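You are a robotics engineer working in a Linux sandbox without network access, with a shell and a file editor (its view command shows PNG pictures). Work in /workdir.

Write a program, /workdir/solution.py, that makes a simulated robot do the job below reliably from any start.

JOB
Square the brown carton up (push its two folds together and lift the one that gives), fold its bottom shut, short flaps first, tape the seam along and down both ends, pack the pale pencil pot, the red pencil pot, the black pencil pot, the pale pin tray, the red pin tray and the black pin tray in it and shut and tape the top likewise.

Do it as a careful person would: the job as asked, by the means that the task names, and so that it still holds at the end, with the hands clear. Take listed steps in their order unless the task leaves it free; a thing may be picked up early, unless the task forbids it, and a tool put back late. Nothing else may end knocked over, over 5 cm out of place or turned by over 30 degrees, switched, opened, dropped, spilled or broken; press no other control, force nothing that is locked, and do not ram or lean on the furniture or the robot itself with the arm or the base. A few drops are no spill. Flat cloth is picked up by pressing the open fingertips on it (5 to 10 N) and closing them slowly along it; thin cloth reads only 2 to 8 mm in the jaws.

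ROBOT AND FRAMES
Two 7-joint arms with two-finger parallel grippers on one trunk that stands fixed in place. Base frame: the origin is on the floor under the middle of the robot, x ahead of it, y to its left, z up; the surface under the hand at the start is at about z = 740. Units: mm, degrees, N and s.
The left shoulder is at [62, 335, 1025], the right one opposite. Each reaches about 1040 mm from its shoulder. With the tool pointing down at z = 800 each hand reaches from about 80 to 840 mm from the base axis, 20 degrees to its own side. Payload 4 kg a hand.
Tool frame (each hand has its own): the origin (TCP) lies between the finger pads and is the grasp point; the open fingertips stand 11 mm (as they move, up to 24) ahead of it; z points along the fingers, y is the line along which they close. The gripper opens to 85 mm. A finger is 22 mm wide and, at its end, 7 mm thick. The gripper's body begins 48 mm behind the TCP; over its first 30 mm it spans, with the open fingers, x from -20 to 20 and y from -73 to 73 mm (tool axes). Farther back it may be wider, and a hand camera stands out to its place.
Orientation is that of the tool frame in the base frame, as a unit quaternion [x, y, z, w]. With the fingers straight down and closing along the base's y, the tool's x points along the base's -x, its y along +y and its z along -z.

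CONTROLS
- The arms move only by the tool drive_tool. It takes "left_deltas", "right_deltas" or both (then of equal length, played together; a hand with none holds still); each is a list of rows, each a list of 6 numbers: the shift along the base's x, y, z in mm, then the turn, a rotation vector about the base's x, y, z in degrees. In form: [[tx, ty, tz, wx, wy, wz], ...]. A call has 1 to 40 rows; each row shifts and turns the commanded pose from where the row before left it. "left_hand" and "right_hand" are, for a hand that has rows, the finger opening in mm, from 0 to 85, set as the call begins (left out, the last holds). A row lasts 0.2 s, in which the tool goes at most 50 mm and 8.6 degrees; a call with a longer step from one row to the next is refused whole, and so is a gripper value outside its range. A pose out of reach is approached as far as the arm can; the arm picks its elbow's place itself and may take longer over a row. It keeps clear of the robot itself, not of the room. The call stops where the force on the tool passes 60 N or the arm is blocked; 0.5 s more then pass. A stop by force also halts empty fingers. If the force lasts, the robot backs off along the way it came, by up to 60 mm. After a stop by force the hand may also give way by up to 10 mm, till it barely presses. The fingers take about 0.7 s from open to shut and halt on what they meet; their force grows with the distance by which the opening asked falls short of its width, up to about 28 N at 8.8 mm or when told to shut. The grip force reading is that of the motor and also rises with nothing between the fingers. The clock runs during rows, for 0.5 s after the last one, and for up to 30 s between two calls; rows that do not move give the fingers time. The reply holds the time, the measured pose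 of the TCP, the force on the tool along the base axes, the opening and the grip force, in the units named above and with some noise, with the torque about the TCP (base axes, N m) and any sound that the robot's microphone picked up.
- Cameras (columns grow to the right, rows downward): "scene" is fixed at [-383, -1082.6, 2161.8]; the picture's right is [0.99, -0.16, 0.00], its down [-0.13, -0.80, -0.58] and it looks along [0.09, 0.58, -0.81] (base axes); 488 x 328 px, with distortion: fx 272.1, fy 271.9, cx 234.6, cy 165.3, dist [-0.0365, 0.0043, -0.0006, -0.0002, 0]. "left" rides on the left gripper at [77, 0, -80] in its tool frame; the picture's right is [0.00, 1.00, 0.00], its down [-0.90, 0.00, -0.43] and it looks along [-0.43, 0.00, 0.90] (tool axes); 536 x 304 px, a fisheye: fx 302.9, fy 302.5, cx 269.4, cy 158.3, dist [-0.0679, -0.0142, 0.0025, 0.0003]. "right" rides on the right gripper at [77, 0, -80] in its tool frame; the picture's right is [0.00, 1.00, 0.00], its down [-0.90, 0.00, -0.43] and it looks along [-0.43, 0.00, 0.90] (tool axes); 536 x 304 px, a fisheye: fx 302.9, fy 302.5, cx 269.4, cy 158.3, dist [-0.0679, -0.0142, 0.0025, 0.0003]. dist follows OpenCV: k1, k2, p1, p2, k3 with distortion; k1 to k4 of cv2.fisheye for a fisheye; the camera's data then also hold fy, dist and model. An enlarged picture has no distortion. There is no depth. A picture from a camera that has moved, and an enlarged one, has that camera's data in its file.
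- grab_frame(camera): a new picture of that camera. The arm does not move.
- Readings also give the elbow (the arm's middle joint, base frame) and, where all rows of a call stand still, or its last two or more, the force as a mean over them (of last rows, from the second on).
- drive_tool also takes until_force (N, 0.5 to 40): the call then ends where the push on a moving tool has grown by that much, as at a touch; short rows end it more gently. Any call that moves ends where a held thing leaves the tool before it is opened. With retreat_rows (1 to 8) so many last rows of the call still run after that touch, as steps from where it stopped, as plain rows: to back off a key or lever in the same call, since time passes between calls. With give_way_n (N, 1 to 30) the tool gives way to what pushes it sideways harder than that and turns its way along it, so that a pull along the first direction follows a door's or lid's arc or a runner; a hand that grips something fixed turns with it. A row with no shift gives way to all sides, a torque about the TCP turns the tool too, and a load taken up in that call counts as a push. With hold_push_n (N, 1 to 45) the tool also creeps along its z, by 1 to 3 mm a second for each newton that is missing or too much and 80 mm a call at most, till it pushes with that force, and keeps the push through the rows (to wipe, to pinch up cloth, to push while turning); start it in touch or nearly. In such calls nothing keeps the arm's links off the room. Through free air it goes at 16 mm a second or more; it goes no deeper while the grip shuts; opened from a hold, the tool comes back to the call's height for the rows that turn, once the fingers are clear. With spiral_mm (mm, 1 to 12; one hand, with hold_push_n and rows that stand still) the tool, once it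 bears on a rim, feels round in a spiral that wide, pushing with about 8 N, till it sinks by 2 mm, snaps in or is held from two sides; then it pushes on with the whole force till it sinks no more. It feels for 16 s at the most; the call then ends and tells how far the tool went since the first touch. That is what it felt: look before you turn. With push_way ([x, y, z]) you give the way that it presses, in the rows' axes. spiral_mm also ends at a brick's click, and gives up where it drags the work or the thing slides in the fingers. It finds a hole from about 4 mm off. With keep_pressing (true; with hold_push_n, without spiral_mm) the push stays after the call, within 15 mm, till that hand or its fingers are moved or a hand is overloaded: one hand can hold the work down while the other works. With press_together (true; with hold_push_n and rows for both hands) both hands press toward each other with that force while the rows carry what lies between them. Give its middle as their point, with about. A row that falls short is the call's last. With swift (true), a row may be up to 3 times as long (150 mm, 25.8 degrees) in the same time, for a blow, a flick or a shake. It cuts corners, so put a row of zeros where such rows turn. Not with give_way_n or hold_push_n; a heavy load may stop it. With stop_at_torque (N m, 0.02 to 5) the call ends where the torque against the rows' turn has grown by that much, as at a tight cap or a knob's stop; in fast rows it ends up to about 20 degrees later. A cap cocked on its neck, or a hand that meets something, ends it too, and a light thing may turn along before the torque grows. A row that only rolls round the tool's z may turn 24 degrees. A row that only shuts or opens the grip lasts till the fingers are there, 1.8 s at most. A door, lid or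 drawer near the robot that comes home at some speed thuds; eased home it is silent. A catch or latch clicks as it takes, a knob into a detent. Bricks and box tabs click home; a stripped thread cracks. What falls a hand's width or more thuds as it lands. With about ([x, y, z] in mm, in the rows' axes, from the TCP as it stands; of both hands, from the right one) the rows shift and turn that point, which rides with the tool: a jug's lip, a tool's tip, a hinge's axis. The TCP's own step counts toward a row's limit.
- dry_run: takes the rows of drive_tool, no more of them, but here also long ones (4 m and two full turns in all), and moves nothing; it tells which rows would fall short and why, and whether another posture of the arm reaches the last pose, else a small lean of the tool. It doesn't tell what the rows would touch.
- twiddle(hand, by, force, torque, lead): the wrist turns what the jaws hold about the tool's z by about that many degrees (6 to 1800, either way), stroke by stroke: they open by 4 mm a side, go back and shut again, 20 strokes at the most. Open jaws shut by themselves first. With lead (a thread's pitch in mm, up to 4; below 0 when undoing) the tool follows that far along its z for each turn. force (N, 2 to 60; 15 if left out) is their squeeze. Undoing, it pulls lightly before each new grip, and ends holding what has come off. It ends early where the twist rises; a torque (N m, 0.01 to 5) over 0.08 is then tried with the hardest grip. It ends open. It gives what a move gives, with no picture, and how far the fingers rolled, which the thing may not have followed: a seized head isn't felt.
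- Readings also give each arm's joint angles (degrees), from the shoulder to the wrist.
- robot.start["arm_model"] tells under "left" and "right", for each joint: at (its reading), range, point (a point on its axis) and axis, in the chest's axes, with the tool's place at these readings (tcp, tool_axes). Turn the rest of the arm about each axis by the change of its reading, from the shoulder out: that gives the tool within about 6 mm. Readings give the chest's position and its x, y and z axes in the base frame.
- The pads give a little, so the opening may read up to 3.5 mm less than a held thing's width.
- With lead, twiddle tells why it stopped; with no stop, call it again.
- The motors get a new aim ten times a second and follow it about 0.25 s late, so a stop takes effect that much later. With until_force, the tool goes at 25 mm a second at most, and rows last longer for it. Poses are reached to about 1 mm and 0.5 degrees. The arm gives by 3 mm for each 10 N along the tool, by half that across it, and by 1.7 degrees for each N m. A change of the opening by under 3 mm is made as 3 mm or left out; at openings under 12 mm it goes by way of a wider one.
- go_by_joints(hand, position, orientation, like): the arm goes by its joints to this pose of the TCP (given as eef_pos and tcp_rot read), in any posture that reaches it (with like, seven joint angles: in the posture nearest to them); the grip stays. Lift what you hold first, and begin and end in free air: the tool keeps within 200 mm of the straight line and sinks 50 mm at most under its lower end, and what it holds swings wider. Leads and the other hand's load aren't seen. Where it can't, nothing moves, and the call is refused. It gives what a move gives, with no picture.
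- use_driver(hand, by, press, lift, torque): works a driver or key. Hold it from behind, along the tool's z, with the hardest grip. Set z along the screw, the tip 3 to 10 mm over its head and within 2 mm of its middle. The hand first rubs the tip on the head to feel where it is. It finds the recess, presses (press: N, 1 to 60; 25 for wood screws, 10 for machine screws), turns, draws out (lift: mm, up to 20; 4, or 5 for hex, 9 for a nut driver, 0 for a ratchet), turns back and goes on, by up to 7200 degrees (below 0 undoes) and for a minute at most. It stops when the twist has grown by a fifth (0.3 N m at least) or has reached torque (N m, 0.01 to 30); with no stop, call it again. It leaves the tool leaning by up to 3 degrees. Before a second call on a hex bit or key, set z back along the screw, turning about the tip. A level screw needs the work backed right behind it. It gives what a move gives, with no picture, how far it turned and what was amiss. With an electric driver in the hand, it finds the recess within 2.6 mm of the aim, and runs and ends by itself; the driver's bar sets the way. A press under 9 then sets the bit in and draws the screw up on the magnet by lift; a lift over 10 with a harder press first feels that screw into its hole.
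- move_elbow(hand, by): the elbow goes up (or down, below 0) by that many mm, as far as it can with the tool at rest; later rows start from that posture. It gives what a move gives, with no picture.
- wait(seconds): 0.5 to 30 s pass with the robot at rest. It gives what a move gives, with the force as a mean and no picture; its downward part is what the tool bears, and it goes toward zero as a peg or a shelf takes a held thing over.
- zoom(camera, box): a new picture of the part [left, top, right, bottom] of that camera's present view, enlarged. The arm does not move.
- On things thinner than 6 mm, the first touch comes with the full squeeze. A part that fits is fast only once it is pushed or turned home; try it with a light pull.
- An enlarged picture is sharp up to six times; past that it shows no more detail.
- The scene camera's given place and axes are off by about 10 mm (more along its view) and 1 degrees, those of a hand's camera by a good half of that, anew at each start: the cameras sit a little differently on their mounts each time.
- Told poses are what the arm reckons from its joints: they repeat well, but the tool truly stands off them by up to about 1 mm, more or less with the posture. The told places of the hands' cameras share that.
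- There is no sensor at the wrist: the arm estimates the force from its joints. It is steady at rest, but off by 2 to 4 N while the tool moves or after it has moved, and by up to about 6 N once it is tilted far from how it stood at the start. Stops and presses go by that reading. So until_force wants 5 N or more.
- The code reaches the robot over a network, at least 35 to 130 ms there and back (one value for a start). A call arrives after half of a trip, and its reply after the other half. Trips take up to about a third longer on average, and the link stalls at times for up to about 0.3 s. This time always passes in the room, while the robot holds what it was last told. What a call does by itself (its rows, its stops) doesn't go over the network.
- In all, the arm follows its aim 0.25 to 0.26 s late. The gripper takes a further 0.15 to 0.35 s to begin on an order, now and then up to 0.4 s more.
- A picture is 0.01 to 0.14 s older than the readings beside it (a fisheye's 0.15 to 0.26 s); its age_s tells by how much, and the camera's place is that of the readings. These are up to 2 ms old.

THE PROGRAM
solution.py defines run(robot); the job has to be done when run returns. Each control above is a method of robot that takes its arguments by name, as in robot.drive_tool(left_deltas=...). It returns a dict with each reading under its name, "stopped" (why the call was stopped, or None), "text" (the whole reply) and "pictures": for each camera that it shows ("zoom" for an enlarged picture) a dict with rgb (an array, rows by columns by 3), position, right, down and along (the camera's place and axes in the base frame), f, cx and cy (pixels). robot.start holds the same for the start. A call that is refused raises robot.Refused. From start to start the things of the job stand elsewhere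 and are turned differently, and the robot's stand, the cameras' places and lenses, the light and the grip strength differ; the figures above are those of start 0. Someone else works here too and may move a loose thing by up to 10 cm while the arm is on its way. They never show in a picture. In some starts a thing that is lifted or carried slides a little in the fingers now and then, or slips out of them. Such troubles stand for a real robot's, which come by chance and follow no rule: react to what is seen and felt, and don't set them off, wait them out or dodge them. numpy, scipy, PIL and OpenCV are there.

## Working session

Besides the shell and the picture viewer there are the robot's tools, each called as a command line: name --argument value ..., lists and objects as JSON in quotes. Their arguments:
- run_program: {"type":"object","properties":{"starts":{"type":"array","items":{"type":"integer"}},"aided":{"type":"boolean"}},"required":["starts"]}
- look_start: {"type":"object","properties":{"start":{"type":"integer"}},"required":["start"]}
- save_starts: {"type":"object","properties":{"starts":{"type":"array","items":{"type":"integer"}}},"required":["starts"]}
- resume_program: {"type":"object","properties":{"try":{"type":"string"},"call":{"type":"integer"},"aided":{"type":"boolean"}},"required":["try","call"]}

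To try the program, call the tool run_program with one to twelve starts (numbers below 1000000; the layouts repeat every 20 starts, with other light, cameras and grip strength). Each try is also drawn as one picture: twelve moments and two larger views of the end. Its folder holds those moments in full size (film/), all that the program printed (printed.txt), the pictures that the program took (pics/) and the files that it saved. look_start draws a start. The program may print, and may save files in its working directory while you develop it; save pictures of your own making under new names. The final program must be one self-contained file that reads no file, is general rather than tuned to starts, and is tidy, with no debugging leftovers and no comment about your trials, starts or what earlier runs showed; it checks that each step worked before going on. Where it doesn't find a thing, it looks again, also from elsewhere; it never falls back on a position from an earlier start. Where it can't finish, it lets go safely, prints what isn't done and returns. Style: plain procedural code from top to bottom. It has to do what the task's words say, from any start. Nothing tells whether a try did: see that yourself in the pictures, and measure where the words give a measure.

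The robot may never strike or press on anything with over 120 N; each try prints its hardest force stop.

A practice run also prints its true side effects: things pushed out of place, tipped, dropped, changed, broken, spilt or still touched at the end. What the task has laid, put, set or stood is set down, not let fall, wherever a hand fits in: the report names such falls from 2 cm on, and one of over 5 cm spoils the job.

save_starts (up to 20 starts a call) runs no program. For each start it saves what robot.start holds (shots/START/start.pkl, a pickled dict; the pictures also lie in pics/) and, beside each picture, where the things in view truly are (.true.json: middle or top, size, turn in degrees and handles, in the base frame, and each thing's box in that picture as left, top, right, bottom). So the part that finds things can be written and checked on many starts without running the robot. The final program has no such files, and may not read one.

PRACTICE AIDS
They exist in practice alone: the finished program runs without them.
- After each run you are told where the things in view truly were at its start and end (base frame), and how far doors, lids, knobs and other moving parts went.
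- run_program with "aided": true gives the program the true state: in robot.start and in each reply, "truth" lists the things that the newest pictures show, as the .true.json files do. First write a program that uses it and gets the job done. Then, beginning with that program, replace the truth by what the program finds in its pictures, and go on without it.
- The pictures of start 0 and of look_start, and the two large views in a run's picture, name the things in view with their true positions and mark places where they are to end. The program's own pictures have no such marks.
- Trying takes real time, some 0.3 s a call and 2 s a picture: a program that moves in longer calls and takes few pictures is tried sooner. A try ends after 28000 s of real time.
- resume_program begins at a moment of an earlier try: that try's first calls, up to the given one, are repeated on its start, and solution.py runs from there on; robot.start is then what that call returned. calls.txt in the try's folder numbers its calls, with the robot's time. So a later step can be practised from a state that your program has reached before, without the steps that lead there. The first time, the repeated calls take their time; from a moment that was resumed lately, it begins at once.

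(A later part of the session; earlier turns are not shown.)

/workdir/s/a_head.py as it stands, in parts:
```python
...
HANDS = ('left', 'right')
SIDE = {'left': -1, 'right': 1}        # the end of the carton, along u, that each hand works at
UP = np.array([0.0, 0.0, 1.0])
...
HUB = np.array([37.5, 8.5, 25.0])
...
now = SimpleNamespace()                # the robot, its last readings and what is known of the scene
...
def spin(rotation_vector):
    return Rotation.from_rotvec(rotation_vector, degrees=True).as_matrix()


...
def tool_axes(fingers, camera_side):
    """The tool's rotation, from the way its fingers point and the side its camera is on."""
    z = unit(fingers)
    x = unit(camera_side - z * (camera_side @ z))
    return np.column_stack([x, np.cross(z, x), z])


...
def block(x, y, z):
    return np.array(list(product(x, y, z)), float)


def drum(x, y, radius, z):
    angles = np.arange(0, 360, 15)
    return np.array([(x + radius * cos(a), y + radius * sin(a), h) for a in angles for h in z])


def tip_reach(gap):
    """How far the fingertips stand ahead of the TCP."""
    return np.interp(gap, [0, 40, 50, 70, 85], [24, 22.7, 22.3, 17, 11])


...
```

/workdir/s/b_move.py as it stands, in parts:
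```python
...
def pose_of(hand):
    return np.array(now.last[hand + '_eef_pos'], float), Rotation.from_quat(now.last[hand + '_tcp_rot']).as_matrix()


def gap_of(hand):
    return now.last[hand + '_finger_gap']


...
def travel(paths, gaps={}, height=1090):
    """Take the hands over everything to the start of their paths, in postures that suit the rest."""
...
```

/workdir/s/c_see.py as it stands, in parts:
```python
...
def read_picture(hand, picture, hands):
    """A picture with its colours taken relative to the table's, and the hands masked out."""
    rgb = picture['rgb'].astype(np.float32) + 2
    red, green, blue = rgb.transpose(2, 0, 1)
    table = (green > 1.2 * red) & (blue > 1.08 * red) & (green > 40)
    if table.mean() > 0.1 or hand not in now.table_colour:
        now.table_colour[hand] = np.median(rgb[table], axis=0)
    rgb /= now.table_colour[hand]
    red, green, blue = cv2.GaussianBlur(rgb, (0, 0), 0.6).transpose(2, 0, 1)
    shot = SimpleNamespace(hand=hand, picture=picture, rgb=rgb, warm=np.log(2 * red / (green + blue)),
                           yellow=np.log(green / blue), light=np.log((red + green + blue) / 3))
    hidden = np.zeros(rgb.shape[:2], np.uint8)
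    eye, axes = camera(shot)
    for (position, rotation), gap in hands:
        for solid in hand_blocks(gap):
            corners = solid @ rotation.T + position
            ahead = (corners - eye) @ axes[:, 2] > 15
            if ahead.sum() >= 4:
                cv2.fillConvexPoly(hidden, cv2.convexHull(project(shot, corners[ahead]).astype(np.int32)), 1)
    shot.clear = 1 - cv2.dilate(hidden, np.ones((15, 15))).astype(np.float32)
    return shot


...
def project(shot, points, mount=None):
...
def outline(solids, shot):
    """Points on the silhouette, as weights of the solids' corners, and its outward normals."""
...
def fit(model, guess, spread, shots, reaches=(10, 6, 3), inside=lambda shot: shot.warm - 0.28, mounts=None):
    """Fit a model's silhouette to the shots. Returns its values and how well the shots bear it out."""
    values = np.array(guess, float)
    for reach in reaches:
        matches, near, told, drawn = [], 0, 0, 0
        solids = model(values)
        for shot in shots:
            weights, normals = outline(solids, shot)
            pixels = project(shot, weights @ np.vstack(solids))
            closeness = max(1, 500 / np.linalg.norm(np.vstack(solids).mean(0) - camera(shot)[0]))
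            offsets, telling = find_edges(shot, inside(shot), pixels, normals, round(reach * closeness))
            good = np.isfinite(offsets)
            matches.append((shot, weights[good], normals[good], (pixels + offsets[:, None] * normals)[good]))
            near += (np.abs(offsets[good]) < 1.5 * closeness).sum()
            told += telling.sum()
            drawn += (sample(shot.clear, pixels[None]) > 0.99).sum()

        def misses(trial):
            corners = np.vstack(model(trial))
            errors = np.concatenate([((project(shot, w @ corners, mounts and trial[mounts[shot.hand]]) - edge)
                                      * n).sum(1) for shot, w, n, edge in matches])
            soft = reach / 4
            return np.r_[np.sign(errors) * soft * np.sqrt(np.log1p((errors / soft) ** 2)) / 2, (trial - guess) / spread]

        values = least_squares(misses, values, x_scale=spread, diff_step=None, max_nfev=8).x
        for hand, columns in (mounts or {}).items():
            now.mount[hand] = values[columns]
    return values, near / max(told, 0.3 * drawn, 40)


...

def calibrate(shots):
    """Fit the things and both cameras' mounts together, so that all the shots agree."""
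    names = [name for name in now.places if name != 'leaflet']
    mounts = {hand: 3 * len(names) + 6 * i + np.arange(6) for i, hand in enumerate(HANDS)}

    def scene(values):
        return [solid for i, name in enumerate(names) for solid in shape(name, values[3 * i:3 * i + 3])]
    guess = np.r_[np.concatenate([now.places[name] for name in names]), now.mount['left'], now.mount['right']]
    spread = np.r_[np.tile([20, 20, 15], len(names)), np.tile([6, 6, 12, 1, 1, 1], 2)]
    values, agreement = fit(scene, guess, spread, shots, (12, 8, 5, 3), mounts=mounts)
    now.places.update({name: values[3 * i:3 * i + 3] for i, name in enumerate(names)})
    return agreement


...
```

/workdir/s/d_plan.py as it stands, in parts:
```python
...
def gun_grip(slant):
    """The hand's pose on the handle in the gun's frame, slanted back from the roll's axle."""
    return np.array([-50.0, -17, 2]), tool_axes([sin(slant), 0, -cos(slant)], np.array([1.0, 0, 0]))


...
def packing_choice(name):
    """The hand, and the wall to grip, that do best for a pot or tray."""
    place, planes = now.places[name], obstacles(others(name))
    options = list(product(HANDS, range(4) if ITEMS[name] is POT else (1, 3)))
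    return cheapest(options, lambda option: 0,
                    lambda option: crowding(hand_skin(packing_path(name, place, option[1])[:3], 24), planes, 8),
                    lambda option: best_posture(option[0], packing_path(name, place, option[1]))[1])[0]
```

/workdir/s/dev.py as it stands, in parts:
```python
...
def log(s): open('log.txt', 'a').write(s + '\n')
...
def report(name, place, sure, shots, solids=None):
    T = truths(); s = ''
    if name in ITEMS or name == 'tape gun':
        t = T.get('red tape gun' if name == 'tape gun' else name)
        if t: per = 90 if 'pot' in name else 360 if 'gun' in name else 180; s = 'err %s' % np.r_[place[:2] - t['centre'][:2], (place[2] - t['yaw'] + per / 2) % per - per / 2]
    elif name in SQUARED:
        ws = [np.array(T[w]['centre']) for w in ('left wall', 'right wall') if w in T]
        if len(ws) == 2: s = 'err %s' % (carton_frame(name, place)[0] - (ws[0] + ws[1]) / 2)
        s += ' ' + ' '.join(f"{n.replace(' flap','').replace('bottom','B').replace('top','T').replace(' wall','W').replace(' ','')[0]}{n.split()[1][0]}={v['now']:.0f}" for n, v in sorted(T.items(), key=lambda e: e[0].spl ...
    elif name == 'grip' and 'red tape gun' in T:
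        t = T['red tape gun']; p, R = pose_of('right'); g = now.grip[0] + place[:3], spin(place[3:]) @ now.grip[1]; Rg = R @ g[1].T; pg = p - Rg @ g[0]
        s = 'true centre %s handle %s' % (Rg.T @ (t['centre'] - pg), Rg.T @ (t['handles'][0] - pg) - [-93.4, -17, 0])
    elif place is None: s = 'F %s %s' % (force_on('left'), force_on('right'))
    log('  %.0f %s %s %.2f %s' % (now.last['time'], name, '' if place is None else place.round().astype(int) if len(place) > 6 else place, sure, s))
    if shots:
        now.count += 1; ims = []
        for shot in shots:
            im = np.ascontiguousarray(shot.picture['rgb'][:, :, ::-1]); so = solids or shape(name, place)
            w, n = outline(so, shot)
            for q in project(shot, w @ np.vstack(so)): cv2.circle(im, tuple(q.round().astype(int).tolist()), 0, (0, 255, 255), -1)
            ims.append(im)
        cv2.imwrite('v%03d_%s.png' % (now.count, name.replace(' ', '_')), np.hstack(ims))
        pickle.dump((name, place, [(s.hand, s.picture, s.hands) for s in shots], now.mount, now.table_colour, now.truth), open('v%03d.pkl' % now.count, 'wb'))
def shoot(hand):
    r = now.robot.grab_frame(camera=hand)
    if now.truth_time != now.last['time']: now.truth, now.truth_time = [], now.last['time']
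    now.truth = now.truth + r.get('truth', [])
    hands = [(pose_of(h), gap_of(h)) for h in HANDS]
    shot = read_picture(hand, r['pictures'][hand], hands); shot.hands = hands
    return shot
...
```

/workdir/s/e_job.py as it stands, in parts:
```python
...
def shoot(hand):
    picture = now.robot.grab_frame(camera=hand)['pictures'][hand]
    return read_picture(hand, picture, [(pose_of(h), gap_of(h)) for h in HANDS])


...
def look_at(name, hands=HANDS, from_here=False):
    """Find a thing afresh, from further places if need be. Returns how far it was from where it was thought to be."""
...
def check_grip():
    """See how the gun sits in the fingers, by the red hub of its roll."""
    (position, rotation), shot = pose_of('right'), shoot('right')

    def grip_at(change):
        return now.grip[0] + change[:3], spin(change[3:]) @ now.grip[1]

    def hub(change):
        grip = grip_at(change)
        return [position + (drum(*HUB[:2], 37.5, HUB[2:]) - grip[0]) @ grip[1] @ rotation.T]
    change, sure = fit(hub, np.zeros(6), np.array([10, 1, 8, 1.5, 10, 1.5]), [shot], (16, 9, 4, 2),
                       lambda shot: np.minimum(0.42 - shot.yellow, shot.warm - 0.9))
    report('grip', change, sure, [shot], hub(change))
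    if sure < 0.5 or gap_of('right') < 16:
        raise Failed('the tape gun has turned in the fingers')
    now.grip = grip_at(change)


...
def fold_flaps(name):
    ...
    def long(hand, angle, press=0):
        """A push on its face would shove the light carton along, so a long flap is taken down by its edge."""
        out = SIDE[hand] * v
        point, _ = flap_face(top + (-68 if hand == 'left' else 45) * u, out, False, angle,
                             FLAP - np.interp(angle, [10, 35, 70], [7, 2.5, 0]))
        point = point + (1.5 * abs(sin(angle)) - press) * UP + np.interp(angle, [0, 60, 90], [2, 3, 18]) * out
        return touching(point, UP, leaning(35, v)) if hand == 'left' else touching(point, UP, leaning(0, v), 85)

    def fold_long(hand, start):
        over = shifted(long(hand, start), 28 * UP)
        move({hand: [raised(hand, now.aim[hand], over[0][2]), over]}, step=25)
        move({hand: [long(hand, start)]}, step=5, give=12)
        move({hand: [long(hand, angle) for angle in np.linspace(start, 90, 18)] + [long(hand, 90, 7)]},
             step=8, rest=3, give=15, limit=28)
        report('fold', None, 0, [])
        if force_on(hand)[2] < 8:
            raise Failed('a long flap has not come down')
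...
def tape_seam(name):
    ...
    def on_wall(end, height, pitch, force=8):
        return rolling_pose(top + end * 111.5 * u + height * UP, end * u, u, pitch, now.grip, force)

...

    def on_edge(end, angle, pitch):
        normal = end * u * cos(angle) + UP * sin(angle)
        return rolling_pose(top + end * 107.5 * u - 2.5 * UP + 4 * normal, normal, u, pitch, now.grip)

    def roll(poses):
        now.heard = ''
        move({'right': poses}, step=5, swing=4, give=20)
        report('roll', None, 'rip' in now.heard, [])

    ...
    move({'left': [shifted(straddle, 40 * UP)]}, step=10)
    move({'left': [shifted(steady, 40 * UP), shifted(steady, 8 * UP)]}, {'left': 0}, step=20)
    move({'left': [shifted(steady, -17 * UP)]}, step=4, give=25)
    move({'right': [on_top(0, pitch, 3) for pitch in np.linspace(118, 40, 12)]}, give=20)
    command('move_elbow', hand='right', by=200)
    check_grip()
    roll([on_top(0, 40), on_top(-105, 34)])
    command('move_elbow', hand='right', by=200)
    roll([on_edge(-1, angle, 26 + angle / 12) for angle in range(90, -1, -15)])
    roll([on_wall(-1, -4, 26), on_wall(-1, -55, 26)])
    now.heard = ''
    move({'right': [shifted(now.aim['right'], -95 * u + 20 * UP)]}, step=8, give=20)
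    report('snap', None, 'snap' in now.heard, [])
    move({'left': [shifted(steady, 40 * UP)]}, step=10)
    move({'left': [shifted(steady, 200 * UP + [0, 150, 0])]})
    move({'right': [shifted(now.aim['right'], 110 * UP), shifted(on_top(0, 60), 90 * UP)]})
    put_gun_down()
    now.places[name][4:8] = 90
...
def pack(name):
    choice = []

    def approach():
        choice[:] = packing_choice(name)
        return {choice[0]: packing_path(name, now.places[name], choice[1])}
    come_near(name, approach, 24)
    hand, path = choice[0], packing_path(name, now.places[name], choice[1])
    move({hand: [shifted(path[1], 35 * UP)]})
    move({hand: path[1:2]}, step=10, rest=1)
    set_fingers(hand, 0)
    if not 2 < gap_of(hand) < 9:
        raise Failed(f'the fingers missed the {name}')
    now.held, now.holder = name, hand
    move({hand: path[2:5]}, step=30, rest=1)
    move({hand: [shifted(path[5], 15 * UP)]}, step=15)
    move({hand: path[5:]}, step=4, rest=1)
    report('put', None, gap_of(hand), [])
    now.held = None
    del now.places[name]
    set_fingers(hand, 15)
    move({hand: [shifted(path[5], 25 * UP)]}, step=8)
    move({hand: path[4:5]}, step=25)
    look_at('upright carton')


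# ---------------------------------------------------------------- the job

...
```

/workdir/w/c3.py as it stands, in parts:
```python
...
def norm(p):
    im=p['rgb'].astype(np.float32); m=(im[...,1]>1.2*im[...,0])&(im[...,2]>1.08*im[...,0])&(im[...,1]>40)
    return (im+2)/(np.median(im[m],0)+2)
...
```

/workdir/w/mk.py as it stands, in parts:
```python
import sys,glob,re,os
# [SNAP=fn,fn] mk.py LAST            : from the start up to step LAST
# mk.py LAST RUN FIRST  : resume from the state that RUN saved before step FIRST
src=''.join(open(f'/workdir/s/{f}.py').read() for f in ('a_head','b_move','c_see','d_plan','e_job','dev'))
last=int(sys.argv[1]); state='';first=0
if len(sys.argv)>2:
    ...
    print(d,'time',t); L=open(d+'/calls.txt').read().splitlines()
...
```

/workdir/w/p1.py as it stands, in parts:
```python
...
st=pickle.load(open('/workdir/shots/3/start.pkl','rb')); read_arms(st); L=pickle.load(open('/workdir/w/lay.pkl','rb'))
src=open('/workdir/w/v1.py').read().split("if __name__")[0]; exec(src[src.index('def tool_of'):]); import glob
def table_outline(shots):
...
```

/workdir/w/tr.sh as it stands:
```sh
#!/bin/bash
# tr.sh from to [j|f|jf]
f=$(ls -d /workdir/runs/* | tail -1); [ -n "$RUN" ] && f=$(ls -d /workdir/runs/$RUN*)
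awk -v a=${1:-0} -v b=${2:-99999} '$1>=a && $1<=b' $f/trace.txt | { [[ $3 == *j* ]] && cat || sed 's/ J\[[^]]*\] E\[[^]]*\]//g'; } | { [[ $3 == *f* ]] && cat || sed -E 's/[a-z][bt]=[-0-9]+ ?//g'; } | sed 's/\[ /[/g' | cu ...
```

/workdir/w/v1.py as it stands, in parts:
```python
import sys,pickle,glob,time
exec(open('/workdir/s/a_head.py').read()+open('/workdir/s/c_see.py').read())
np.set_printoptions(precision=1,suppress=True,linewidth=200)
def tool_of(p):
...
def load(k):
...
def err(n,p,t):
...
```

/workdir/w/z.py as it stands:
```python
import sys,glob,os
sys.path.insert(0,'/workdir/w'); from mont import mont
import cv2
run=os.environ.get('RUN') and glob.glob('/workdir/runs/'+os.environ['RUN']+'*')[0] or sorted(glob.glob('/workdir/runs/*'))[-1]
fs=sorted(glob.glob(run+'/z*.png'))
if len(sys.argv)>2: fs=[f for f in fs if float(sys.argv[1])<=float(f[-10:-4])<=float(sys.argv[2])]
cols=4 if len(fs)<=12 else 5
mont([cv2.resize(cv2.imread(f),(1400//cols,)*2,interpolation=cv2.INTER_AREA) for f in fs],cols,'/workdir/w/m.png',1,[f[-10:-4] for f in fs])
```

```bash
cd /workdir; cat w/c1.py | cut -c1-240; grep -n "def load" -A14 w/v1.py | cut -c1-240
```

```text
import sys,pickle,numpy as np,cv2
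sys.path.insert(0,'w')
from vis import *
np.set_printoptions(precision=2,suppress=True,linewidth=200)
def rot(a): a=np.radians(a); return np.array([[np.cos(a),-np.sin(a),0],[np.sin(a),np.cos(a),0],[0,0,1]])
p,r=pickle.load(open('runs/034_start3/right_1.pkl','rb'))
print(r.keys())
for t in r['truth']:
    if 'flap' not in t['name']: print({k:v for k,v in t.items() if k!='box'})
for k in range(10):
  for h in ('left','right'):
    p,r=pickle.load(open(f'runs/034_start{k}/{h}_3.pkl','rb'))
    im=p['rgb'].astype(float); m=(im[...,1]>1.25*im[...,0])&(im[...,2]>1.15*im[...,0])&(im[...,1]>40)
    print(k,h[0],np.median(im[m],0), 'f %.0f'%p['f'],end=' | ')
  print()
6:def load(k):
7-    d=glob.glob(f'/workdir/runs/03[45]_start{k}')[0]; now.table_colour={}; now.mount={h:np.zeros(6) for h in HANDS}; shots=[]; T={}
8-    for i in range(4):
9-        P={h:pickle.load(open(f'{d}/{h}_{i}.pkl','rb')) for h in HANDS}
10-        for h in HANDS:
11-            shots.append(read_picture(h,P[h][0],[(tool_of(P[g][0]),85) for g in HANDS]))
12-            for t in P[h][1]['truth']: T[t['name']]=t
13-    tr={n:np.r_[T[n]['centre'][:2],T[n]['yaw']] for n in list(ITEMS)+['leaflet','red tape gun'] if n in T}
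14-    if 'red tape gun' in tr: tr['tape gun']=tr.pop('red tape gun')
15-    a,b=np.array(T['brown carton left wall']['centre']),np.array(T['brown carton back wall']['centre'])
16-    tr['flat carton']=np.r_[(a+(b-a)*110/190)[:2],np.degrees(np.arctan2(*(b-a)[1::-1]))]
17-    return shots,tr
18-def err(n,p,t):
19-    d=p[:3]-t; per=90 if 'pot' in n else 360 if 'gun' in n else 180; d[2]=(d[2]+per/2)%per-per/2; return d
20-def draw(shot,things,scale=2):
```

```bash
cd /workdir; sed -n 1,5p w/v1.py | cut -c1-240; python3 - <<'E'
p='/workdir/s/c_see.py'; s=open(p).read()
s=s.replace('''    shot = SimpleNamespace(hand=hand, picture=picture, rgb=rgb, warm=np.log(2 * red / (green + blue)),
                           yellow=np.log(green / blue), light=np.log((red + green + blue) / 3))
''','''    shot = SimpleNamespace(hand=hand, hands=hands, picture=picture, rgb=rgb, warm=np.log(2 * red / (green + blue)),
                           yellow=np.log(green / blue), light=np.log((red + green + blue) / 3), solids=None)
''')
s=s.replace("for (position, rotation), gap in hands:","for (position, rotation), gap in hands.values():")
s=s.replace('''        solids = model(values)
        for shot in shots:
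            weights, normals''','''        for shot in shots:
            solids = shot.solids or model(values)
            weights, normals''')
s=s.replace('''            errors = np.concatenate([((project(shot, w @ corners, mounts and trial[mounts[shot.hand]]) - edge)
                                      * n).sum(1) for shot, w, n, edge in matches])
''','''            errors = np.concatenate([((project(shot, w @ (np.vstack(shot.solids) if shot.solids else corners),
                                               mounts and trial[mounts[shot.hand]]) - edge) * n).sum(1)
                                     for shot, w, n, edge in matches])
''')
s=s.replace('''def calibrate(shots):
    """Fit the things and both cameras' mounts together, so that all the shots agree."""
''','''def of_fingertips(shot):
    """The shot as one of the hand's own fingertips, whose place is known."""
    (position, rotation), gap = shot.hands[shot.hand]
    tips = [block((-11, 11), (s * gap / 2, s * (gap / 2 + 7)), tip_reach(gap) - np.array([14, 0])) for s in (-1, 1)]
    return SimpleNamespace(**vars(shot) | {'clear': np.ones_like(shot.clear),
                                           'solids': [tip @ rotation.T + position for tip in tips]})


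def calibrate(shots):
    """Fit the things and both cameras' mounts together, so that all the shots agree."""
    shots = shots + [of_fingertips(shot) for shot in shots]
''')
open(p,'w').write(s)
p='/workdir/s/e_job.py'; s=open(p).read()
s=s.replace("[(pose_of(h), gap_of(h)) for h in HANDS]","{h: (pose_of(h), gap_of(h)) for h in HANDS}")
open(p,'w').write(s)
p='/workdir/s/dev.py'; s=open(p).read()
s=s.replace("hands = [(pose_of(h), gap_of(h)) for h in HANDS]","hands = {h: (pose_of(h), gap_of(h)) for h in HANDS}").replace("; shot.hands = hands","")
open(p,'w').write(s)
p='/workdir/w/v1.py'; s=open(p).read()
s=s.replace("[(tool_of(P[g][0]),85) for g in HANDS]","{g:(tool_of(P[g][0]),85.2) for g in HANDS}")
open(p,'w').write(s)
E
cat > w/v3.py <<'E'
exec(open('/workdir/w/v1.py').read().split("if __name__")[0])
import time
from multiprocessing import Pool
def one(k):
    shots,tr=load(k); m0,pl=pickle.load(open(f'/workdir/w/cal{k}.pkl','rb'))
    now.places=dict(pl); t=time.process_time(); a=calibrate(shots); a=calibrate(shots); t=time.process_time()-t
    E=np.array([err(n,now.places[n],tr[n]) for n in now.places if n!='leaflet' and n in tr]); E0=np.array([err(n,pl[n],tr[n]) for n in pl if n!='leaflet' and n in tr])
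    s=of_fingertips(shots[3]); im=np.ascontiguousarray(s.picture['rgb'][:,:,::-1]); im=cv2.resize(im,None,fx=4,fy=4,interpolation=cv2.INTER_CUBIC); w,n=outline(s.solids,s)
    for q in project(s,w@np.vstack(s.solids)): cv2.circle(im,tuple(((q+.5)*4-.5).round().astype(int).tolist()),1,(0,255,255),-1)
    return '%2d a%.2f t%.0f L%s R%s dL%s dR%s rms %.1f was %.1f'%(k,a,t,now.mount['left'],now.mount['right'],(now.mount['left']-m0['left'])[:3],(now.mount['right']-m0['right'])[:3],np.sqrt((E[:,:2]**2).mean()),np.sqrt((E0[:,:2]**2).mean())),np.hstack([im[800:1100,400:800],im[800:1100,1400:1800]]),np.r_[(now.mount['left']-m0['left'])[:3],(now.mount['right']-m0['right'])[:3]]
np.set_printoptions(precision=1,suppress=True,linewidth=200)
with Pool(4) as p: R=p.map(one,(0,1,2,3,4,5,6,7,8,9,10,13,16,18))
for r in R: print(' '.join(r[0].split()))
print(np.mean([r[2] for r in R],0))
cv2.imwrite('/workdir/w/m.png',np.vstack([r[1] for r in R[:2]]))
E
OMP_NUM_THREADS=1 python3 w/v3.py
```

```text
import sys,pickle,glob,time
exec(open('/workdir/s/a_head.py').read()+open('/workdir/s/c_see.py').read())
np.set_printoptions(precision=1,suppress=True,linewidth=200)
def tool_of(p):
    R=np.column_stack([p['right'],p['down'],p['along']])@CAMERA_AXES.T; return p['position']-R@CAMERA_AT,R
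0 a0.96 t13 L[1.3 4.4 3.5 0.8 0.2 0.4] R[ 0.8 0.6 1.5 -0.3 0.1 -0.2] dL[-0.1 -0.5 0.3] dR[-0.2 -1.2 -0.2] rms 0.9 was 0.9
1 a0.97 t14 L[ 4.2 0.3 4.6 -0. -0. 0.2] R[-4. -3. -3.6 -0.3 0.3 -0.3] dL[-0.1 -0. -0.1] dR[-1.2 0.7 -0.9] rms 0.8 was 0.9
2 a0.94 t13 L[ -7.1 7.4 -19.9 -0.1 -0.7 0.7] R[-1.8 1.6 8.1 -0.3 -0.3 -0.3] dL[-2.3 0.6 1.9] dR[-2.5 -1.3 -0.9] rms 1.1 was 1.0
3 a0.97 t14 L[-1.8 -3.7 -0.9 -0.4 0. 0.7] R[-3.9 -3.7 -6.2 -0.5 1. -0.2] dL[-0.7 -0.5 0.3] dR[-1.2 -0.9 -1.1] rms 0.9 was 1.0
4 a0.98 t16 L[ 5.1 -0.5 -18. -0.3 -0.4 -0.5] R[-2.9 -0.8 -0.3 -0.6 -0.6 -0.1] dL[0.3 0.1 0.4] dR[-2. -0.1 -1.4] rms 1.1 was 1.2
5 a0.97 t14 L[ 0.8 -2.5 -7.4 -0.5 -0.3 -0.2] R[ 4.1 -4.2 8.6 -0.3 -0.1 0.5] dL[-0.1 -0.2 0.3] dR[-2. -0. -1.7] rms 1.2 was 1.2
6 a0.97 t14 L[ 2.2 0.1 -4.5 -0.8 -0.6 -0.5] R[-0.8 -2.9 7.4 -0.1 -0.2 0.8] dL[-0.5 -0.2 0.1] dR[-2.2 -0.4 -1. ] rms 0.8 was 1.0
7 a0.98 t15 L[ 2.7 0.6 -9.7 0.4 -0.2 0.1] R[-6.5 -3.5 -1.5 -0.1 0.1 -0.6] dL[-1.1 -0.3 0.3] dR[-2.6 0.3 -1.6] rms 0.9 was 1.1
8 a0.98 t14 L[-3.3 -2.5 3.8 -0.1 0.6 -0.7] R[ 5.7 -2.2 2.8 -0.1 -0.1 -0.1] dL[-1.1 -0. 0.6] dR[-1.7 0.7 -0.6] rms 1.4 was 1.4
9 a0.97 t14 L[-2.7 -0.2 13.3 -0.2 -0.1 0.5] R[ 0.8 2.3 6.1 -0.5 -0.2 0.5] dL[-1. -0.5 0.3] dR[-2. -0.3 -2.7] rms 1.2 was 1.2
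10 a0.98 t20 L[ 1.6 3.5 -6.6 0. -0.5 0. ] R[ 5.7 1.4 4.3 0.1 0. -0.1] dL[-0.5 -0. 0.7] dR[-2.5 0.8 -1.6] rms 0.9 was 1.0
13 a0.98 t14 L[ 2.6 0.1 6.3 0.2 0.1 -0.2] R[-6.3 5.3 3.6 -0.3 -0.1 -0.5] dL[-0.3 -0.6 0.2] dR[-1.2 -1.1 -1.8] rms 1.0 was 1.1
16 a0.98 t14 L[-1. 1.9 -8.9 0.1 0.6 0.2] R[ 5. 5.4 -1.7 -0.1 -0.4 0.1] dL[-1.4 -0.4 1.3] dR[-1.3 -0.2 -0.9] rms 1.0 was 0.9
18 a0.97 t14 L[-3. 0.2 8.1 0.3 0.4 -1. ] R[-2.2 -1.9 0.6 0. 0.4 0.1] dL[-0.9 0. -0. ] dR[-1.5 0.1 -0.9] rms 1.2 was 1.2
[-0.7 -0.2  0.5 -1.7 -0.2 -1.2]
```

```bash
cd /workdir; cat > w/g1.py <<'E'
exec(open('/workdir/s/a_head.py').read()+open('/workdir/s/c_see.py').read()+open('/workdir/s/d_plan.py').read())
import pickle
np.set_printoptions(precision=1,suppress=True,linewidth=200)
ims=[]
for f in ('v003','v004','v005'):
  name,place,shots,mount,now.table_colour,truth=pickle.load(open(f'/workdir/runs/058_start1/{f}.pkl','rb'))
  t=[t for t in truth if 'gun' in t['name']][0]
  for m in (mount['right'],np.array([-4,-3,-3.6,-.3,.3,-.3])):
    now.mount={'right':m}; h,pic,hands=shots[0]; shot=read_picture(h,pic,dict(zip(HANDS,hands))); position,rotation=hands[1][0]; G=gun_grip(50)
    def grip_at(c): return G[0]+c[:3],spin(c[3:])@G[1]
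    def hub(c):
        g=grip_at(c); return [position+(drum(*HUB[:2],37.5,HUB[2:])-g[0])@g[1]@rotation.T]
    c,sure=fit(hub,np.zeros(6),np.array([10,1,8,1.5,10,1.5]),[shot],(16,9,4,2),lambda s:np.minimum(0.42-s.yellow,s.warm-0.9))
    g=grip_at(c); Rg=rotation@g[1].T; pg=position-Rg@g[0]
    print(m,c,round(sure,2),Rg.T@(t['centre']-pg),Rg.T@(t['handles'][0]-pg)-[-93.4,-17,0])
  im=cv2.resize(np.ascontiguousarray(pic['rgb'][:,:,::-1]),None,fx=2,fy=2); w,n=outline(hub(c),shot)
  for q in project(shot,w@np.vstack(hub(c))): cv2.circle(im,tuple(((q+.5)*2-.5).round().astype(int).tolist()),1,(0,255,255),-1)
  ims.append(im[:,300:780])
cv2.imwrite('/workdir/w/m.png',np.hstack(ims))
E
python3 w/g1.py
```

```text
[-2.6 -3.7 -2.7 -0.4  0.1 -0.3] [-1.8 -0.1  6.2  0.2  1.  -0.4] 1.0 [-3.4 -0.4  5. ] [-3.8  0.3  5.5]
[-4.  -3.  -3.6 -0.3  0.3 -0.3] [-1.2 -0.3  5.8  0.3  1.1 -0.9] 1.0 [-2.7 -1.   4.5] [-3.3  0.6  5.2]
[-2.6 -3.7 -2.7 -0.4  0.1 -0.3] [-3.  -0.4  6.8 -0.1  1.3 -1.3] 1.0 [-4.5 -1.   6. ] [-5.3  1.2  6.1]
[-4.  -3.  -3.6 -0.3  0.3 -0.3] [-2.4 -0.5  6.1  0.   1.4 -1.8] 1.0 [-3.6 -1.5  5.3] [-4.6  1.6  5.5]
[-2.6 -3.7 -2.7 -0.4  0.1 -0.3] [-3.6 -0.2  5.1 -0.4  1.8 -0.7] 1.0 [-5.8  0.4  3.9] [-6.4  0.8  4.9]
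[-4.  -3.  -3.6 -0.3  0.3 -0.3] [-3.1 -0.3  4.7 -0.3  1.9 -1.2] 1.0 [-5.2 -0.2  3.4] [-5.9  1.1  4.5]
```

View /workdir/w/m.png

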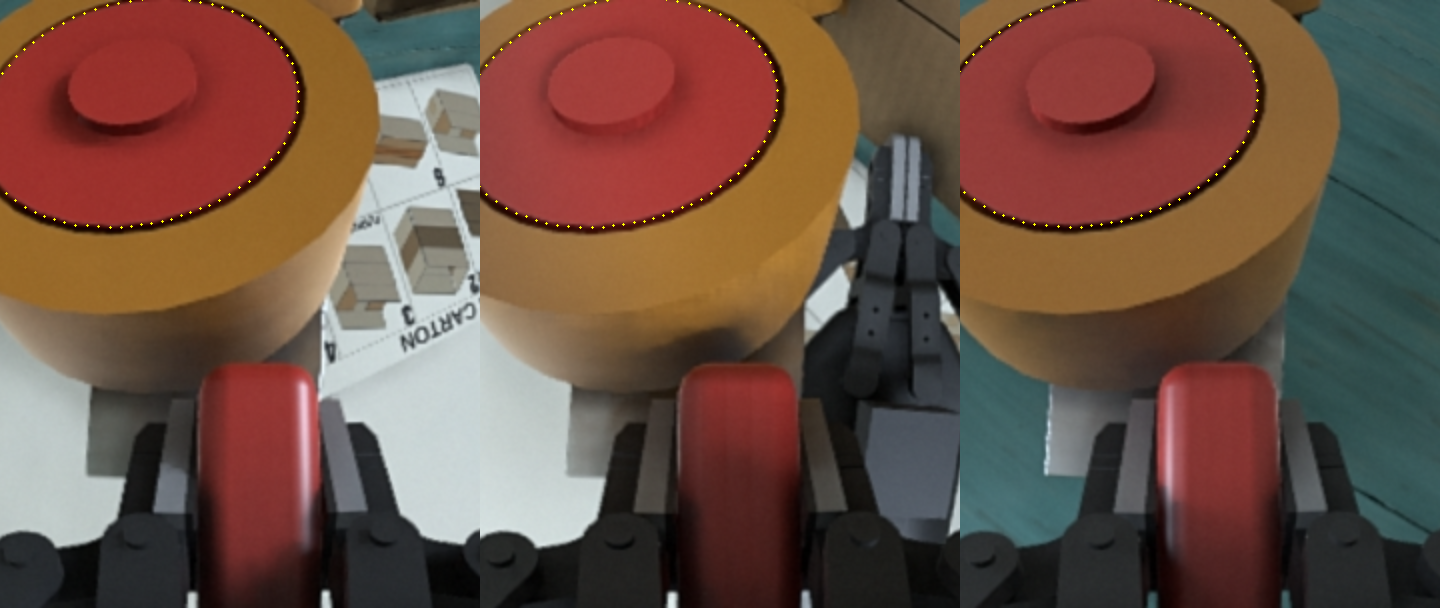

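```bash
cd /workdir; grep -h grip runs/055_start0/log.txt runs/04*_start3/log.txt | head; python3 - <<'E'
import json,glob
for k in (0,1,2,3,5,7):
    for f in glob.glob(f'/workdir/shots/{k}/pics/*.true.json'):
        T=json.load(open(f)); T=T if isinstance(T,list) else T.get('things',T)
        g=[t for t in T if 'gun' in t['name']]
        if g: print(k,{a:b for a,b in g[0].items() if a in('size','centre','handles','yaw')}); break
E
```

```text
  232 grip [-3.2 -0.1  7.7  0.9  1.3 -0.5] 1.00 true centre [-4.2  0.1  4.8] handle [-4.4  0.1  6.3]grep: runs/04*_start3/log.txt: No such file or directory
```

```bash
cd /workdir; cat > w/g1.py <<'E'
exec(open('/workdir/s/a_head.py').read()+open('/workdir/s/c_see.py').read()+open('/workdir/s/d_plan.py').read())
import pickle,glob
np.set_printoptions(precision=1,suppress=True,linewidth=200)
for f in sorted(glob.glob('/workdir/runs/*/v*_grip.png')):
    name,place,shots,now.mount,now.table_colour,truth=pickle.load(open(f.replace('_grip.png','.pkl'),'rb'))
    t=[t for t in truth if 'gun' in t['name']]
    if not t: continue
    t=t[0]; h,pic,hands=shots[0]; hands=hands if isinstance(hands,dict) else dict(zip(HANDS,hands)); shot=read_picture(h,pic,hands); position,rotation=hands['right'][0]; G=gun_grip(50)
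    y=shot.rgb[...,1]-shot.rgb[...,2]; shot.rgb=np.dstack([y]*3); level=0.4*np.percentile(y[shot.warm>0.9],80); out=f[14:24]+' %.2f'%level
    for r in (37.5,38):
      def grip_at(c): return G[0]+c[:3],spin(c[3:])@G[1]
      def hub(c):
        g=grip_at(c); return [position+(drum(*HUB[:2],r,HUB[2:])-g[0])@g[1]@rotation.T]
      c,sure=fit(hub,np.zeros(6),np.array([10,1,8,1.5,10,1.5]),[shot],(16,9,4,2),lambda s:level-y)
      g=grip_at(c); Rg=rotation@g[1].T; pg=position-Rg@g[0]
      out+=' | %s %.2f %s'%(c,sure,Rg.T@(t['centre']-pg))
    print(' '.join(out.split()))
E
python3 w/g1.py
```

```text
045_start3 0.25 | [-0.3 0. 3.5 0.1 0.2 -0. ] 1.00 [ 0.3 -0.1 2.8] | [-1.6 -0. 4.6 0.1 0.2 -0.2] 1.00 [-1. -0.3 4. ]
045_start3 0.19 | [-0.1 -0.1 2.8 0. 0.8 -0.4] 1.00 [0.5 0.1 3.1] | [-1.4 -0.2 4. 0. 0.8 -0.5] 1.00 [-0.8 -0.1 4.4]
051_start3 0.20 | [1.1 0.1 3.4 0.2 0.5 0.2] 1.00 [ 0.1 -0.1 3. ] | [-0.3 0. 4.6 0.2 0.5 0.1] 1.00 [-1.2 -0.3 4.2]
055_start0 0.30 | [ 1.4 0. 2.5 0.3 -0.1 0. ] 1.00 [0.4 0.7 0.6] | [ 0.2 -0. 3.4 0.3 -0.2 -0.1] 1.00 [-0.8 0.5 1.6]
058_start1 0.26 | [ 2.6 0. 1.5 -0. 0.2 0.1] 1.00 [0.9 0.2 1. ] | [ 1.3 -0. 2.7 -0. 0.2 -0. ] 1.00 [-0.4 -0. 2.1]
058_start1 0.26 | [ 2. -0.2 0.6 0.4 0. -0.6] 1.00 [ 0.5 -0.2 1.1] | [ 0.7 -0.2 1.8 0.4 -0. -0.8] 1.00 [-0.8 -0.4 2.3]
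058_start1 0.21 | [ 0.6 -0. 0.2 -0.2 1. -0.2] 1.00 [-1.7 0.9 -0.3] | [-0.7 -0.1 1.3 -0.2 0.9 -0.3] 1.00 [-3. 0.8 0.9]
```

```bash
cd /workdir; python3 - <<'E'
p='s/e_job.py'; s=open(p).read()
s=s.replace('''    change, sure = fit(hub, np.zeros(6), np.array([10, 1, 8, 1.5, 10, 1.5]), [shot], (16, 9, 4, 2),
                       lambda shot: np.minimum(0.42 - shot.yellow, shot.warm - 0.9))
''','''    tape = shot.rgb[..., 1] - shot.rgb[..., 2]
    shot.rgb, level = np.dstack([tape] * 3), 0.4 * np.percentile(np.append(tape[shot.warm > 0.9], 0.5), 80)
    change, sure = fit(hub, np.zeros(6), np.array([10, 1, 8, 1.5, 10, 1.5]), [shot], (16, 9, 4, 2), lambda _: level - tape)
''')
s=s.replace('''    def on_edge(end, angle, pitch):''','''    def on_edge(end, angle, pitch, force=8):''').replace("normal, u, pitch, now.grip)\n\n    def roll","normal, u, pitch, now.grip, force)\n\n    def roll")
s=s.replace("roll([on_edge(-1, angle, 26 + angle / 12) for angle","roll([on_edge(-1, angle, 26 + angle / 12, 11 - angle / 30) for angle")
s=s.replace("roll([on_wall(-1, -4, 26), on_wall(-1, -55, 26)])","roll([on_wall(-1, -4, 26, 11), on_wall(-1, -55, 26, 11)])")
s=s.replace("[long(hand, 90, 7)]","[long(hand, 90, 10)]")
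s=s.replace('''        choice[:] = packing_choice(name)
''','''        choice[:] = packing_choice(name)
        stand_by(other(choice[0]))
''')
s=s.replace("    look_at('upright carton')\n\n\n# ---------------------------------------------------------------- the job","    look_at('upright carton', [hand], from_here=True)\n\n\n# ---------------------------------------------------------------- the job")
open(p,'w').write(s)
p='s/b_move.py'; s=open(p).read()
s+='''

def other(hand):
    return HANDS[hand == 'left']


def stand_by(hand):
    """Take the hand out of the other's way."""
    pose = np.array([340.0, -700 * SIDE[hand], 1100]), tool_axes(-UP, np.array([1.0, 0, 0]))
    if np.linalg.norm(now.aim[hand][0] - pose[0]) > 20:
        travel({hand: [pose]})
'''
open(p,'w').write(s)
E
SNAP=pack python3 w/mk.py 18 058_start1 8
```

```text
/workdir/runs/058_start1 time 484.9
172 484.9 s drive_tool
```

resume_program --try "058_start1" --call 172 --aided true

```text
start 1: the program ran to its end; ended at 639 s after 102 calls; force stops 0; side effects: none; picture: runs/059_start1/film.png
truly, at the start (base frame, mm): brown carton middle [588.0, -225.0, 742.0], turned -105.0 degrees; pale pencil pot middle [438.0, 32.0, 775.0], turned 101.0 degrees; brown carton inside top [547.0, -214.0, 823.0], turned -105.0 degrees; red pencil pot middle [495.0, 208.0, 775.0], turned -172.0 degrees; black pencil pot middle [534.0, 116.0, 775.0], turned -140.0 degrees; pale pin tray middle [388.0, -104.0, 757.0], turned -43.0 degrees; red pin tray middle [405.0, 199.0, 757.0], turned -129.0 degrees; black pin tray middle [572.0, 11.0, 757.0], turned -171.0 degrees; brown carton front bottom flap middle [502.0, -202.0, 742.0], turned to 0.0 degrees (shut 90.0, open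 0.0); brown carton left bottom flap middle [513.0, -174.0, 748.0], turned to 0.0 degrees (shut 90.0, open 0.0); brown carton back bottom flap middle [461.0, -356.0, 751.0], turned to 0.0 degrees (shut 90.0, open 0.0); brown carton left wall middle [595.0, -195.0, 748.0], turned to 2.0 degrees (shut 90.0, open 0.0); brown carton back wall middle [547.0, -379.0, 751.0], turned to 178.0 degrees (shut 90.0, open 0.0); brown carton left top flap middle [678.0, -217.0, 748.0], turned to 0.0 degrees (shut 90.0, open 0.0); brown carton front top flap middle [674.0, -247.0, 742.0], turned to 0.0 degrees (shut 90.0, open 0.0); brown carton back top flap middle [633.0, -402.0, 751.0], turned to 0.0 degrees (shut 90.0, open 0.0)
truly, at the end (base frame, mm): brown carton middle [501.0, -378.0, 790.0], turned -91.0 degrees; pale pencil pot middle [470.0, -316.0, 782.0], turned -180.0 degrees; brown carton inside top [420.0, -377.0, 748.0], turned -91.0 degrees; red pencil pot middle [462.0, -373.0, 778.0], turned -179.0 degrees; black pencil pot middle [465.0, -441.0, 782.0], turned 89.0 degrees; pale pin tray middle [388.0, -311.0, 764.0], turned -1.0 degrees; red pin tray middle [418.0, 126.0, 757.0], turned -129.0 degrees; black pin tray middle [572.0, 11.0, 757.0], turned -171.0 degrees; peen hammer middle [378.0, 612.0, 788.0], turned -90.0 degrees; paper label middle [596.0, 620.0, 816.0], turned -90.0 degrees
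truly, parts that move: brown carton front bottom flap turns from 90 (shut) to 0 (open) degrees: 0 at the start, 0 to 90.4 on the way, 90 at the end; brown carton left bottom flap turns from 90 (shut) to 0 (open) degrees: 0 at the start, 0 to 94.1 on the way, 89.7 at the end; brown carton back bottom flap turns from 90 (shut) to 0 (open) degrees: 0 at the start, -4.1 to 90.3 on the way, 90 at the end; brown carton left wall turns from 90 (shut) to 0 (open) degrees: 2 at the start, 2 to 89.4 on the way, 88.9 at the end; brown carton back wall turns from 90 (shut) to 0 (open) degrees: 178 at the start, 90.6 to 178 on the way, 91.1 at the end; brown carton left top flap turns from 90 (shut) to 0 (open) degrees: 0 at the start, 0 to 0 on the way, 0 at the end; brown carton front top flap turns from 90 (shut) to 0 (open) degrees: 0 at the start, -64.3 to 2.7 on the way, -30.9 at the end; brown carton back top flap turns from 90 (shut) to 0 (open) degrees: 0 at the start, -57.9 to 1.2 on the way, -27.5 at the end
<lambda>:1260 > pack:1228 Failed('the fingers missed the red pin tray') []
```

```bash
cd /workdir; cut -c1-170 runs/059_start1/log.txt; w/tr.sh | tail -12 | cut -c1-170
```

```text
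8 pack the pale pencil pot t 486.9
  506 pale pencil pot [438.9  33.4  11.3] 1.00 err [0.9 1.4 0.3]
  522 put  5.90 F [0.8 0.9 0.3] [-2.9 -1.5 16.1]
  528 upright carton [ 417 -381  -90   -1   -1    5  -29  -28   90   90   90   90] 0.88 err [-2.1 -2.1  0. ] lb=90 ft=-31 lt=0 bt=-28 rt=-0 lw=89
9 pack the red pencil pot t 528.5
  535 red pencil pot [494.4 207.5   7.9] 1.00 err [-0.6 -0.5 -0.1]
  552 put  5.90 F [ 0.5  0.6 -0.2] [ 0.6 -1.2  1.2]
  559 upright carton [ 419 -377  -91   -2    2    1  -29  -34   90   90   90   90] 0.95 err [-0.3  1.2  0. ] fb=90 ft=-31 rt=-0 lt=0 bt=-28 lw=89
10 pack the black pencil pot t 558.8
  576 black pencil pot [534.4 114.   40.6] 1.00 err [ 0.4 -2.   0.6]
  593 put  5.90 F [0.5 0.8 0.1] [0.8 1.6 1.9]
  599 upright carton [ 419 -375  -91   -1    4   -1  -29  -25   90   90   90   90] 0.86 err [-0.9  3.3  0. ] rb=90 ft=-31 rt=-0 bt=-28 lt=0 lw=89
11 pack the pale pin tray t 599.0
  606 pale pin tray [ 388.4 -106.5  -43.3] 1.00 err [ 0.4 -2.5 -0.3]
  620 put  5.90 F [ 0.9  1.  -0.9] [ 0.9 -0.7  0.6]
  627 upright carton [ 420 -376  -91   -1    4    1  -29  -30   90   90   90   90] 0.96  lb=90 bb=90 lt=0 bt=-28 ft=-31 rt=-0 lw=89
12 pack the red pin tray t 627.0
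  633 red pin tray [406.7 199.2  51. ] 1.00 err [1.7 0.2 0. ]
611.4 pack:11 R[382 -131 776] F[1 1 1] g6 |lw=89 [501 -378 790] y-91 t90
615.3 pack:15 R[401 -334 986] F[1 1 0] g6 |lw=89 [501 -378 790] y-91 t90 [388 -310 967] y-2 t0
618.6 pack:16 R[401 -334 798] F[0 1 -1] g6 |lw=89 [501 -378 790] y-91 t90 [387 -310 779] y-1 t0
620.4 pack:17 R[402 -334 783] F[1 -1 1] g6 |lw=89 [501 -378 790] y-91 t90 [388 -311 764] y-1 t0
623.1 pack:21 R[402 -334 782] F[1 0 0] g15 |lw=89 [501 -378 790] y-91 t90
624.6 pack:22 R[402 -334 808] F[1 0 0] g15 |lw=89 [501 -378 790] y-91 t90
627.0 pack:23 R[401 -334 986] F[1 0 0] g15 |lw=89 [501 -378 790] y-91 t90
628.5 come_near:4 R[402 -334 1017] F[2 0 -1] g15 |lw=89 [501 -378 790] y-91 t90
632.7 come_near:4 R[432 194 873] F[0 1 -1] g24 | [501 -378 790] y-91 t90
634.0 pack:9 R[433 195 809] F[2 1 -1] g24 | [501 -378 790] y-91 t90
635.7 pack:10 R[432 195 774] F[2 0 0] g24 | [501 -378 790] y-91 t90
638.5 pack:11 R[432 195 774] F[2 0 0] g0 | [501 -378 790] y-91 t90
```

```bash
cd /workdir; w/tr.sh 505 529 f | sed -E 's/[a-z]b=[-0-9]+ ?//g' | cut -c1-170; python3 w/z.py 515 527
```

```text
505.9 come_near:4 R[415 34 914] F[1 0 0] g24 |lt=0 bt=-28 ft=-31 lw=89 [501 -378 790] y-91 t90
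507.0 pack:9 R[415 35 849] F[1 -1 0] g24 |lt=0 bt=-28 ft=-31 lw=89 [501 -378 790] y-91 t90
508.7 pack:10 R[416 35 814] F[2 0 0] g24 |lt=0 lw=89 [501 -378 790] y-91 t90
511.4 pack:11 R[416 35 814] F[2 0 0] g6 |lt=0 lw=89 [501 -378 790] y-91 t90
516.6 pack:15 R[464 -338 1025] F[1 0 0] g6 |ft=-31 lt=0 bt=-28 rt=-0 lw=89 [501 -378 790] y-91 t90 [470 -316 980] y180 t4
519.9 pack:16 R[464 -338 836] F[1 -1 0] g6 |ft=-31 lt=0 lw=89 [501 -378 790] y-91 t90 [470 -315 791] y180 t4
521.6 pack:17 R[464 -339 827] F[-3 -2 16] g6 |ft=-31 lt=0 lw=89 [501 -378 790] y-91 t90 [471 -316 783] y180 t3
524.5 pack:21 R[464 -339 828] F[0 0 0] g15 |ft=-31 lt=0 lw=89 [501 -378 790] y-91 t90
526.0 pack:22 R[464 -338 846] F[1 1 0] g15 |ft=-31 lt=0 bt=-28 lw=89 [501 -378 790] y-91 t90
528.5 pack:23 R[464 -338 1024] F[1 0 -1] g15 |ft=-31 lt=0 bt=-28 rt=-0 lw=89 [501 -378 790] y-91 t90
```

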